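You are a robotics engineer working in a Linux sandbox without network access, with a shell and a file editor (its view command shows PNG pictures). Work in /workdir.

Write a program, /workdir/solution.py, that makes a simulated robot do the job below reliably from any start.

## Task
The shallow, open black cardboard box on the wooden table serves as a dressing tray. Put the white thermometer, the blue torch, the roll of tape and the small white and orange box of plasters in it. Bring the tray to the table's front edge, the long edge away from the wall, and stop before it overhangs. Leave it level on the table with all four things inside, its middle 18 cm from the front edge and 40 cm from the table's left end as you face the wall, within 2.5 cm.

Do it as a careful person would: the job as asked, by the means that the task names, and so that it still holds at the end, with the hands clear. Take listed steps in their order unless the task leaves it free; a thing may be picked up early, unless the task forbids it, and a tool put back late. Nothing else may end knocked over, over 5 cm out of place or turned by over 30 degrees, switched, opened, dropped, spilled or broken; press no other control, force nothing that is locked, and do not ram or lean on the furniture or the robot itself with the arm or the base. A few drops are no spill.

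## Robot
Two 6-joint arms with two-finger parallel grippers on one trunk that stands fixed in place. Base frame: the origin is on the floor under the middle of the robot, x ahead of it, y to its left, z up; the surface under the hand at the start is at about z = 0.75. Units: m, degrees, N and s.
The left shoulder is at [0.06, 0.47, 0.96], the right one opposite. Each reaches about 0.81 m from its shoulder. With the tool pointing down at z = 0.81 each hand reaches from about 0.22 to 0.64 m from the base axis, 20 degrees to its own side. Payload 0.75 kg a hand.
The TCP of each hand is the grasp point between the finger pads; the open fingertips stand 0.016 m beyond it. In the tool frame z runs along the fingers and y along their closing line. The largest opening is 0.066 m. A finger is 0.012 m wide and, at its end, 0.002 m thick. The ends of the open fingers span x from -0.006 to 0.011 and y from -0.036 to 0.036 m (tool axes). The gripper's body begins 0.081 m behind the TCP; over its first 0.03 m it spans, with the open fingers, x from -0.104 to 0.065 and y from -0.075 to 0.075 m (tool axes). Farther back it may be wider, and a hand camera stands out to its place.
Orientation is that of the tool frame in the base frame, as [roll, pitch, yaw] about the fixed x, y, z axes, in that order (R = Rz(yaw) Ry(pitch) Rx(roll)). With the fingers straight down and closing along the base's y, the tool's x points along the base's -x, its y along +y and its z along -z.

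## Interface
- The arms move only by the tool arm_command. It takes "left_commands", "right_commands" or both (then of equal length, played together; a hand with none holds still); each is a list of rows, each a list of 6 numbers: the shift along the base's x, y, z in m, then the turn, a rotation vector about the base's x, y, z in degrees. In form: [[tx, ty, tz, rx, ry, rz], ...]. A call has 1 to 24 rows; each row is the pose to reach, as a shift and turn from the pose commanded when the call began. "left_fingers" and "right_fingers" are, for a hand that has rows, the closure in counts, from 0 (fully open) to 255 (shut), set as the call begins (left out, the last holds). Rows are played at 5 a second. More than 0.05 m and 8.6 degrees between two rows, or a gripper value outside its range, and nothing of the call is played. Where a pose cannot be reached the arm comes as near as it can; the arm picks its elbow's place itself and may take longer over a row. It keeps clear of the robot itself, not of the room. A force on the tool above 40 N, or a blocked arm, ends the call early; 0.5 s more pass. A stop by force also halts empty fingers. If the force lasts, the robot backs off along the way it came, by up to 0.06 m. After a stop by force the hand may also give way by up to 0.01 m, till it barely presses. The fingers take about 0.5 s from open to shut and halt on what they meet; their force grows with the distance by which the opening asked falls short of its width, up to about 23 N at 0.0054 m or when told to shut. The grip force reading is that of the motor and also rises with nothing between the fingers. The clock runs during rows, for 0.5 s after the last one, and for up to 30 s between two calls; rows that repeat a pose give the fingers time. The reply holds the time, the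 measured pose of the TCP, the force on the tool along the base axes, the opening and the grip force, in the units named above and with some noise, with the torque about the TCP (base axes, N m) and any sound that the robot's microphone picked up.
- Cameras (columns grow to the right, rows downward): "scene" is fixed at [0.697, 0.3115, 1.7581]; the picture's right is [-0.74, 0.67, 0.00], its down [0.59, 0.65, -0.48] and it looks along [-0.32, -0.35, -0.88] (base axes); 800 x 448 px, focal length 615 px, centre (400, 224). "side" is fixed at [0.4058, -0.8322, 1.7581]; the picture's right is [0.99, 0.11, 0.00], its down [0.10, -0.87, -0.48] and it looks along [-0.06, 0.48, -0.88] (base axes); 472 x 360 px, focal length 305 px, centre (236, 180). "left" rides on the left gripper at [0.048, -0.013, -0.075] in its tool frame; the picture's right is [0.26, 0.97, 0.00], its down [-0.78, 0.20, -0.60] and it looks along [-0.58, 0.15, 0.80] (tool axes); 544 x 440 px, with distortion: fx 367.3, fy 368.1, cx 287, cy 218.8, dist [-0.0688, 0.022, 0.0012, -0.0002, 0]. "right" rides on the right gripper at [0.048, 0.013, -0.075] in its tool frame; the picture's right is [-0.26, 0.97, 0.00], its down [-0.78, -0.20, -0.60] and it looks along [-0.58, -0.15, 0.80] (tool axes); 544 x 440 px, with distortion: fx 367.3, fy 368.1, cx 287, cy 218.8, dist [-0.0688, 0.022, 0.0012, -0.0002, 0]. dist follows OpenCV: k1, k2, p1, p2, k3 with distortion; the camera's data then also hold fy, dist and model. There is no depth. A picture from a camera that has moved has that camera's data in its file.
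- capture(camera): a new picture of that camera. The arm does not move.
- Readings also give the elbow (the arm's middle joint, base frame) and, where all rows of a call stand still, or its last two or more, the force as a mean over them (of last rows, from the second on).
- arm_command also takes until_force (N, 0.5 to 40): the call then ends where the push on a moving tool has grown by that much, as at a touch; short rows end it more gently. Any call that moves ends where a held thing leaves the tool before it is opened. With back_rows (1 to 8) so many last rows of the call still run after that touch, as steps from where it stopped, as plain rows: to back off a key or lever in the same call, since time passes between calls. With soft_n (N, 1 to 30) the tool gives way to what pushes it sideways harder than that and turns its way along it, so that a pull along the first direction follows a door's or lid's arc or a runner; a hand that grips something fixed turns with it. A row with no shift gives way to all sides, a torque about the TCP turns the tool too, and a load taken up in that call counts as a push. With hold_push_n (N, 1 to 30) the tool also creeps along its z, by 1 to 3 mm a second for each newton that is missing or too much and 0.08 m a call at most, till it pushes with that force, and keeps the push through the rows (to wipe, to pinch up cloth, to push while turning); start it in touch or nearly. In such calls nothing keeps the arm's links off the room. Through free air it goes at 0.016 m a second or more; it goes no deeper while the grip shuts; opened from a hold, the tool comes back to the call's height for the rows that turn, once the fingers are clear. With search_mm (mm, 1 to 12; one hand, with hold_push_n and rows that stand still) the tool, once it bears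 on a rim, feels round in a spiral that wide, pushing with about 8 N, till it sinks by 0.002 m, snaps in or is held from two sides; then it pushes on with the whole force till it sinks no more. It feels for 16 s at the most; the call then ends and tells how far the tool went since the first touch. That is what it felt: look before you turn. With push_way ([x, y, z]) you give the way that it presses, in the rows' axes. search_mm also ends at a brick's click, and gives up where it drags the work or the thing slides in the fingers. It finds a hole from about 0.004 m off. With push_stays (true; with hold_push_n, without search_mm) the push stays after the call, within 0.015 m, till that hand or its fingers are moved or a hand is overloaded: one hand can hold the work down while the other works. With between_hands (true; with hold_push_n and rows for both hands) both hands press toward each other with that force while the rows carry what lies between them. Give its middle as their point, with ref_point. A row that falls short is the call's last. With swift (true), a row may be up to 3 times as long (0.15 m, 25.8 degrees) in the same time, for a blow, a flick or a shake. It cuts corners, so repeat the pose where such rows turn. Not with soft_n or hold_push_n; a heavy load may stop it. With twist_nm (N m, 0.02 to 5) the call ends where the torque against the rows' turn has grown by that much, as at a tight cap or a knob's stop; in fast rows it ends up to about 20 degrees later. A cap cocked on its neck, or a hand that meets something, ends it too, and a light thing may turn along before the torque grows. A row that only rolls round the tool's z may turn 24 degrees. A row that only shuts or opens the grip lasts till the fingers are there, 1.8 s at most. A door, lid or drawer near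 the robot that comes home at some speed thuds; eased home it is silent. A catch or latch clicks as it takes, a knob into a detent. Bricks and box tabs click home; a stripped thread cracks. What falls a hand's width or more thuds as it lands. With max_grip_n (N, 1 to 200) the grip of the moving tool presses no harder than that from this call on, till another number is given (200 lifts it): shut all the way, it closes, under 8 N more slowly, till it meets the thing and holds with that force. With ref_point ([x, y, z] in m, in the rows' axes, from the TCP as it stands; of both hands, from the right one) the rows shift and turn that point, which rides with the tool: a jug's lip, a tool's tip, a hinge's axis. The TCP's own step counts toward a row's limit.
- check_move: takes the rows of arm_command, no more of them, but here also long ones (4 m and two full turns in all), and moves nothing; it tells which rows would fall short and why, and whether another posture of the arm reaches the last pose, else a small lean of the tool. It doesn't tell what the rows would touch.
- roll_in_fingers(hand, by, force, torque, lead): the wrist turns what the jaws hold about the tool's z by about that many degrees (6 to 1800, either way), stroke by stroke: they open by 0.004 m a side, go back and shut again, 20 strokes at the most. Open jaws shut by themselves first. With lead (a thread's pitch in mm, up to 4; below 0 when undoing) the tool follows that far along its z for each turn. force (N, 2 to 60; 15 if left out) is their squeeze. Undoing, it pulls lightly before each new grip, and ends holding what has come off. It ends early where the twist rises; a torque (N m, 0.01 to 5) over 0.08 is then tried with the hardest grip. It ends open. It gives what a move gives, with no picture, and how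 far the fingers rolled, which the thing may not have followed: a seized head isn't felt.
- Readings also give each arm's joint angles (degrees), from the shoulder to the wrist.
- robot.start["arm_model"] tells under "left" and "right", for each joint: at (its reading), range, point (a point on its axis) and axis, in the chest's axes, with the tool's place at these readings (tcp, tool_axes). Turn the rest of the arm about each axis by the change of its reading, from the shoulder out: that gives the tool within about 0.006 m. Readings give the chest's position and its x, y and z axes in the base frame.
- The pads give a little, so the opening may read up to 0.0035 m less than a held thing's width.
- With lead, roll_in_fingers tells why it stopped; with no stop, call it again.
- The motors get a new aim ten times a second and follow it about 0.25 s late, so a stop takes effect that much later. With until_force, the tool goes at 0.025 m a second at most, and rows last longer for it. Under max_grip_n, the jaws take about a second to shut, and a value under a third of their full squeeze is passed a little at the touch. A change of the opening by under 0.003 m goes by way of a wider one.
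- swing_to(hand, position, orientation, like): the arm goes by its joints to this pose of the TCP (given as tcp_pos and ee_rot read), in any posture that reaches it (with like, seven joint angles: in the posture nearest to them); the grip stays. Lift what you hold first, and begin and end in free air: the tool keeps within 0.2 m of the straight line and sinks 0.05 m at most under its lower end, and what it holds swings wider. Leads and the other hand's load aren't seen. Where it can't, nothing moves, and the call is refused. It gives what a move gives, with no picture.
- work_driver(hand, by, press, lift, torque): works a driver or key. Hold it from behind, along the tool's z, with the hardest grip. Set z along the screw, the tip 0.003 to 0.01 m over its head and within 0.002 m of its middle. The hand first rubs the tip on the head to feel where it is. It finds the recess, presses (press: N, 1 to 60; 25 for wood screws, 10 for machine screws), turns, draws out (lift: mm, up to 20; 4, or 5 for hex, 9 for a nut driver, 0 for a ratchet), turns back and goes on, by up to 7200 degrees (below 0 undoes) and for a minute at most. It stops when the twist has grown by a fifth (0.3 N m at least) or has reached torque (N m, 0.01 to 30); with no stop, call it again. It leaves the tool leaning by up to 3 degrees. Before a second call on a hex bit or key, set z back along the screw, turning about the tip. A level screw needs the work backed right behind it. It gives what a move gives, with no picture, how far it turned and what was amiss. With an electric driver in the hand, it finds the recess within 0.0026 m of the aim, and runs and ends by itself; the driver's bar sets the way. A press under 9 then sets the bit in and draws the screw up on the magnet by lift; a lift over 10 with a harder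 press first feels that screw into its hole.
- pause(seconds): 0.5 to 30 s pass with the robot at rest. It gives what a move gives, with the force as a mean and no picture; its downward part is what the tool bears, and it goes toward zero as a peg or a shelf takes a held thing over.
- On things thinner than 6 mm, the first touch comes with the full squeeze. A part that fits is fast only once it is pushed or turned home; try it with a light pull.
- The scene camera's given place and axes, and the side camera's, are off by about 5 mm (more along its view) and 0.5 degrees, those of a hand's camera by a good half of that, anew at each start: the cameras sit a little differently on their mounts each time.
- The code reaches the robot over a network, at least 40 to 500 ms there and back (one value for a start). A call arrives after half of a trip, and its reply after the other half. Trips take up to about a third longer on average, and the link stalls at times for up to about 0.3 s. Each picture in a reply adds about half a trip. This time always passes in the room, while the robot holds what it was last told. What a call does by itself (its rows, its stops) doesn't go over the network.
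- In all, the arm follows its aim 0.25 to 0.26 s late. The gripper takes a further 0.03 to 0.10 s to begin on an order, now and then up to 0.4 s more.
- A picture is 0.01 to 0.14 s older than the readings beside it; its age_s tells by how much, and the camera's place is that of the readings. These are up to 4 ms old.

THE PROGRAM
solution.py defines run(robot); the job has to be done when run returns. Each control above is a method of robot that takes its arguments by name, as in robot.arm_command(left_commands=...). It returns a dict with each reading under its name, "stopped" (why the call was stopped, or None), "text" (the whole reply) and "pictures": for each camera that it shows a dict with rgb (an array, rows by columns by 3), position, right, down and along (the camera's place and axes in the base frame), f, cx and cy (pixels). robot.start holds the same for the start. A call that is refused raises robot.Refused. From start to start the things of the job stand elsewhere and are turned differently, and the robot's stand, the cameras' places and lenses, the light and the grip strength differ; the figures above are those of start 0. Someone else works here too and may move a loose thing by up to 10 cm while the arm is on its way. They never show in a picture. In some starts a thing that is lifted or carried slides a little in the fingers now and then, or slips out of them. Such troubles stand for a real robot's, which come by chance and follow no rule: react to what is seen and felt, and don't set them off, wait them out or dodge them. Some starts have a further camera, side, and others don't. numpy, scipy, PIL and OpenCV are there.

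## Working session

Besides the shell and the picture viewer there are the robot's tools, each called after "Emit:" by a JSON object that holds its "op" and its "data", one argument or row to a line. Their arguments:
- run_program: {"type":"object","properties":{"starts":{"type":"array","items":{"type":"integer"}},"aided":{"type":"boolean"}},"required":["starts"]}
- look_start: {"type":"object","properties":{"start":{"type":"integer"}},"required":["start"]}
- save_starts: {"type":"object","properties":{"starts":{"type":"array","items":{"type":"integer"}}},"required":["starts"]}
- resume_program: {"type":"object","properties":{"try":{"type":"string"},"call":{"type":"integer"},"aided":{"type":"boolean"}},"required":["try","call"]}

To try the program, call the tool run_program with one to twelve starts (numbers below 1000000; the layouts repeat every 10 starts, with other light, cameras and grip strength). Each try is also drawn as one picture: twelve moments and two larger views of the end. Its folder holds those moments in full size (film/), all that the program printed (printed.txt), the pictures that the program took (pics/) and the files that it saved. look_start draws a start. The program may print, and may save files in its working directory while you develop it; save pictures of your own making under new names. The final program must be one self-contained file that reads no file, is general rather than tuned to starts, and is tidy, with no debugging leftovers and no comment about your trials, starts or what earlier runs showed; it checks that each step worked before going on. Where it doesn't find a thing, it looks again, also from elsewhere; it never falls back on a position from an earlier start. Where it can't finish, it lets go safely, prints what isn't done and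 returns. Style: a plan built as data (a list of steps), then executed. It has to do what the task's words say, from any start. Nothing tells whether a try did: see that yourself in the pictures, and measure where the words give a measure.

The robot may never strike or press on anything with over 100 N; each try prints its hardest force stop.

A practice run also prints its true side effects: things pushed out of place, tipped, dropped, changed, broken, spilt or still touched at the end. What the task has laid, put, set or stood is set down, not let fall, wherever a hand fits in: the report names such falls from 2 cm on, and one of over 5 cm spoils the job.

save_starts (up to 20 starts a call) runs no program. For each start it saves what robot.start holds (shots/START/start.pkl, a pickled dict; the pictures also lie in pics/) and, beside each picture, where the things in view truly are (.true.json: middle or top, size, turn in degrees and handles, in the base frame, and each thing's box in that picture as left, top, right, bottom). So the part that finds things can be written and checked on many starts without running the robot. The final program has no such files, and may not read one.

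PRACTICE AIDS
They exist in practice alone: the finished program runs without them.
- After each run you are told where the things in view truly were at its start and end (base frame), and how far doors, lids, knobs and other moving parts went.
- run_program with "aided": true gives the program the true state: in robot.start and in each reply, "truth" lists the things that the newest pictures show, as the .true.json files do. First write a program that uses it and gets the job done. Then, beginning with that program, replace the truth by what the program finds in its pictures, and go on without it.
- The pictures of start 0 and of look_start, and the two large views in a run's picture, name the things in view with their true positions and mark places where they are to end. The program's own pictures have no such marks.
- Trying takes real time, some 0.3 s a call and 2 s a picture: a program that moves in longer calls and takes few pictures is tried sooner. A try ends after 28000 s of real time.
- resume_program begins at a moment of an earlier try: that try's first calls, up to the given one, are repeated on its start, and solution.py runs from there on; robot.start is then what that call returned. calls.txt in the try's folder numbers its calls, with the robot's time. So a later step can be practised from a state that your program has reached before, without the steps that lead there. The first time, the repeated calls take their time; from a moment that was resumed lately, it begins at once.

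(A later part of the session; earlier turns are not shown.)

View /tmp/ends2.png

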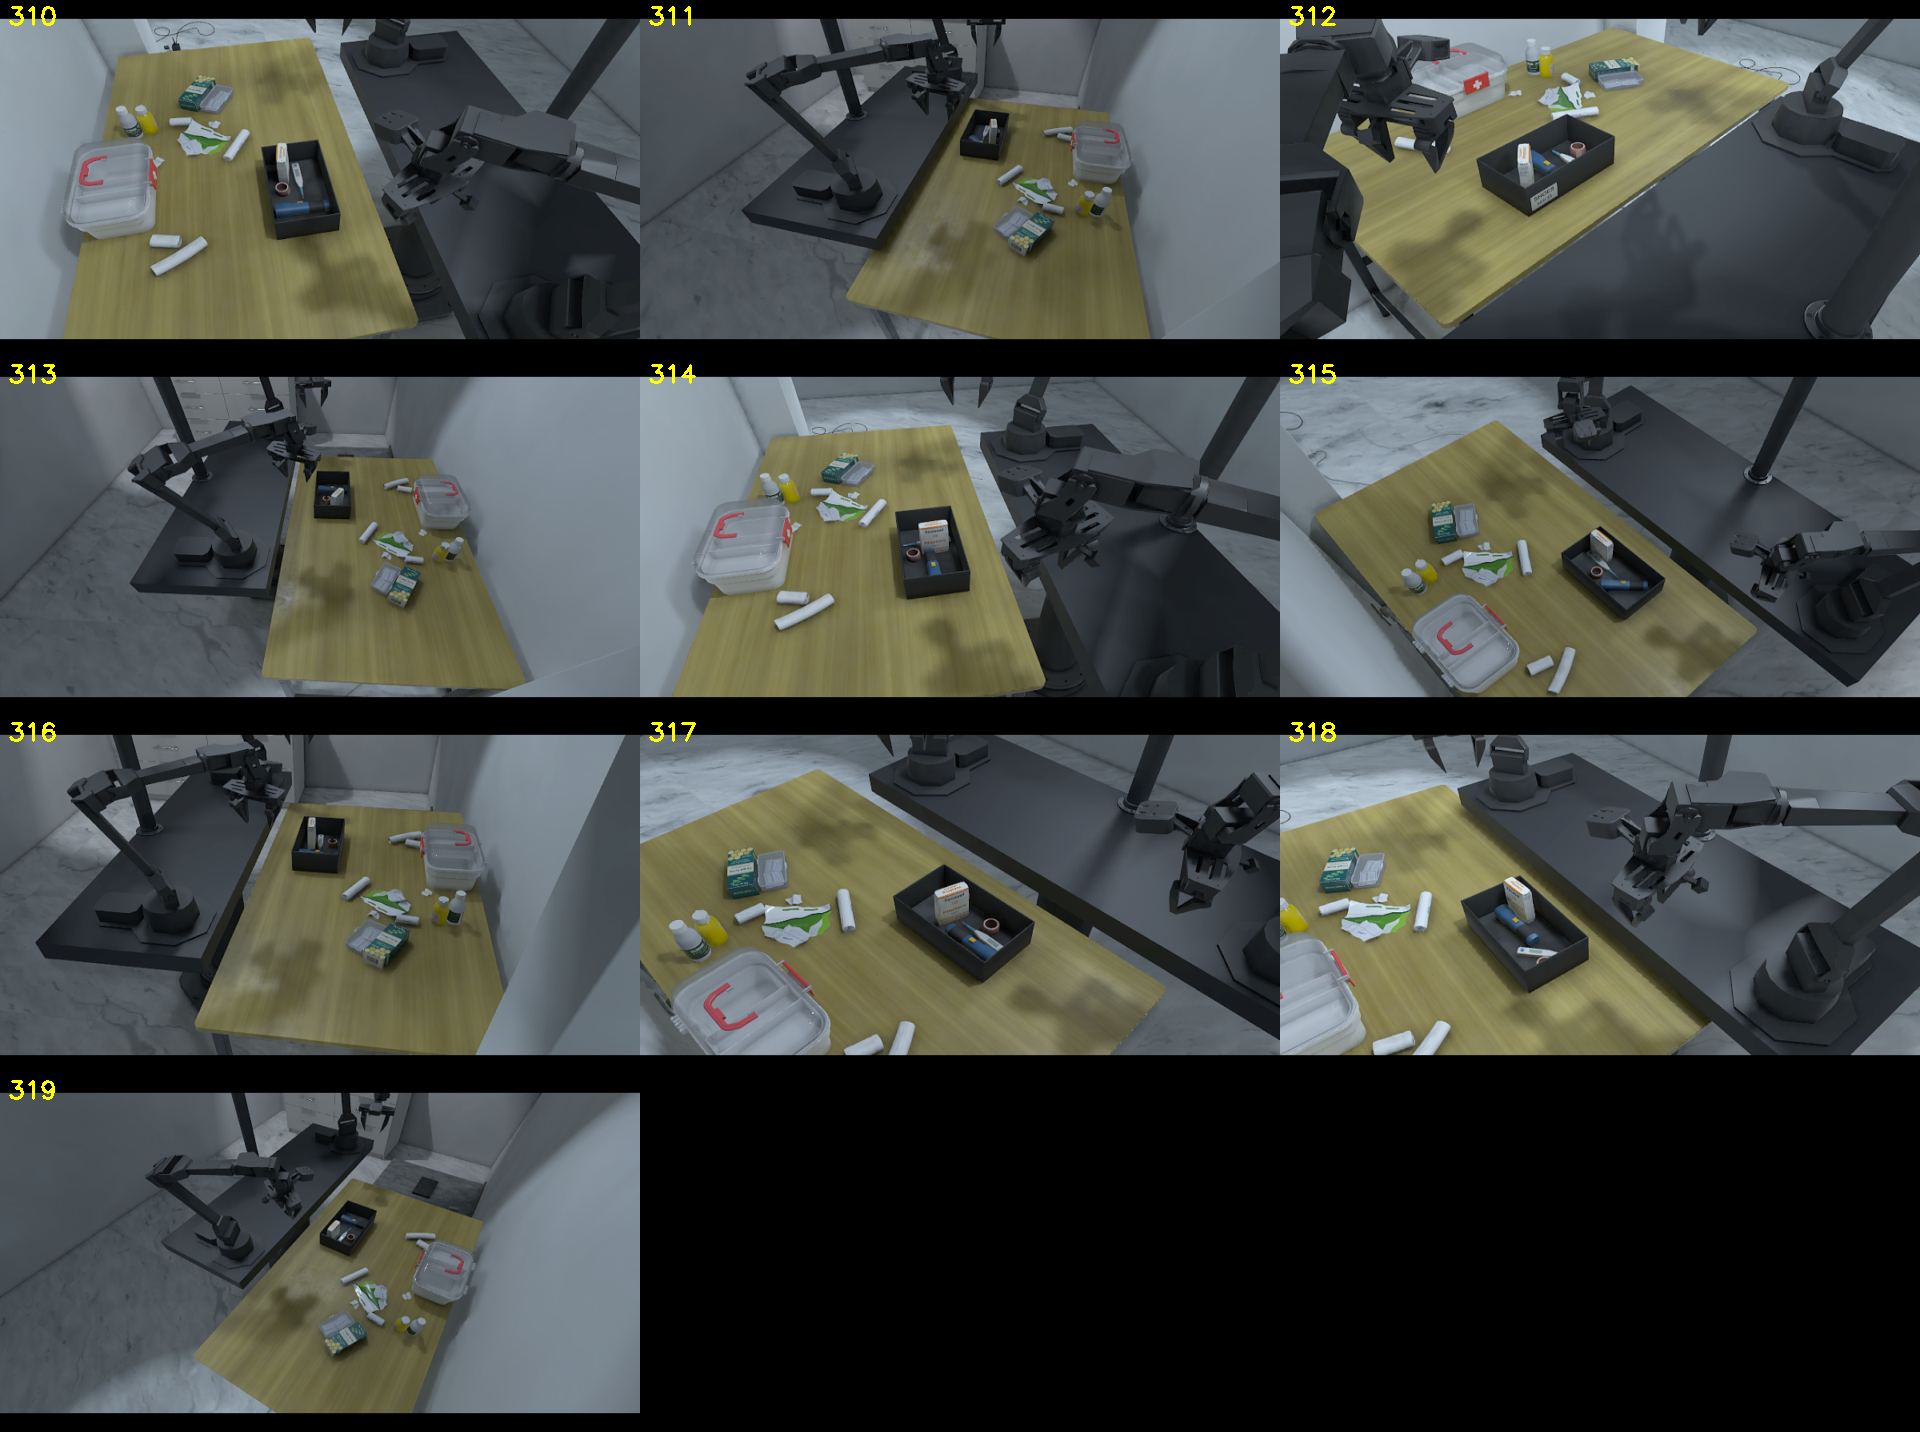

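View /workdir/runs/024_start310/film.png

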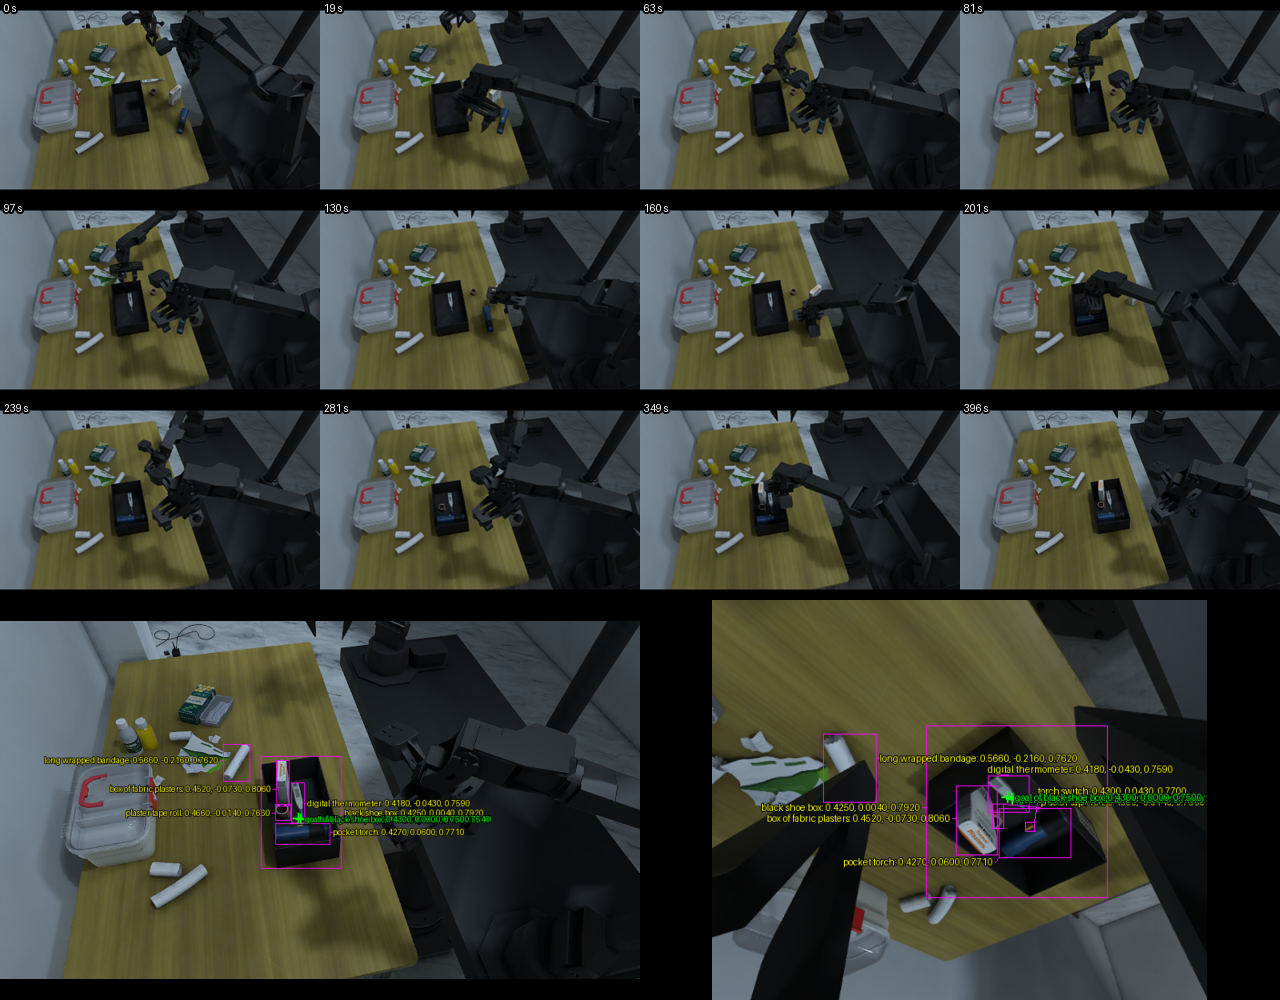

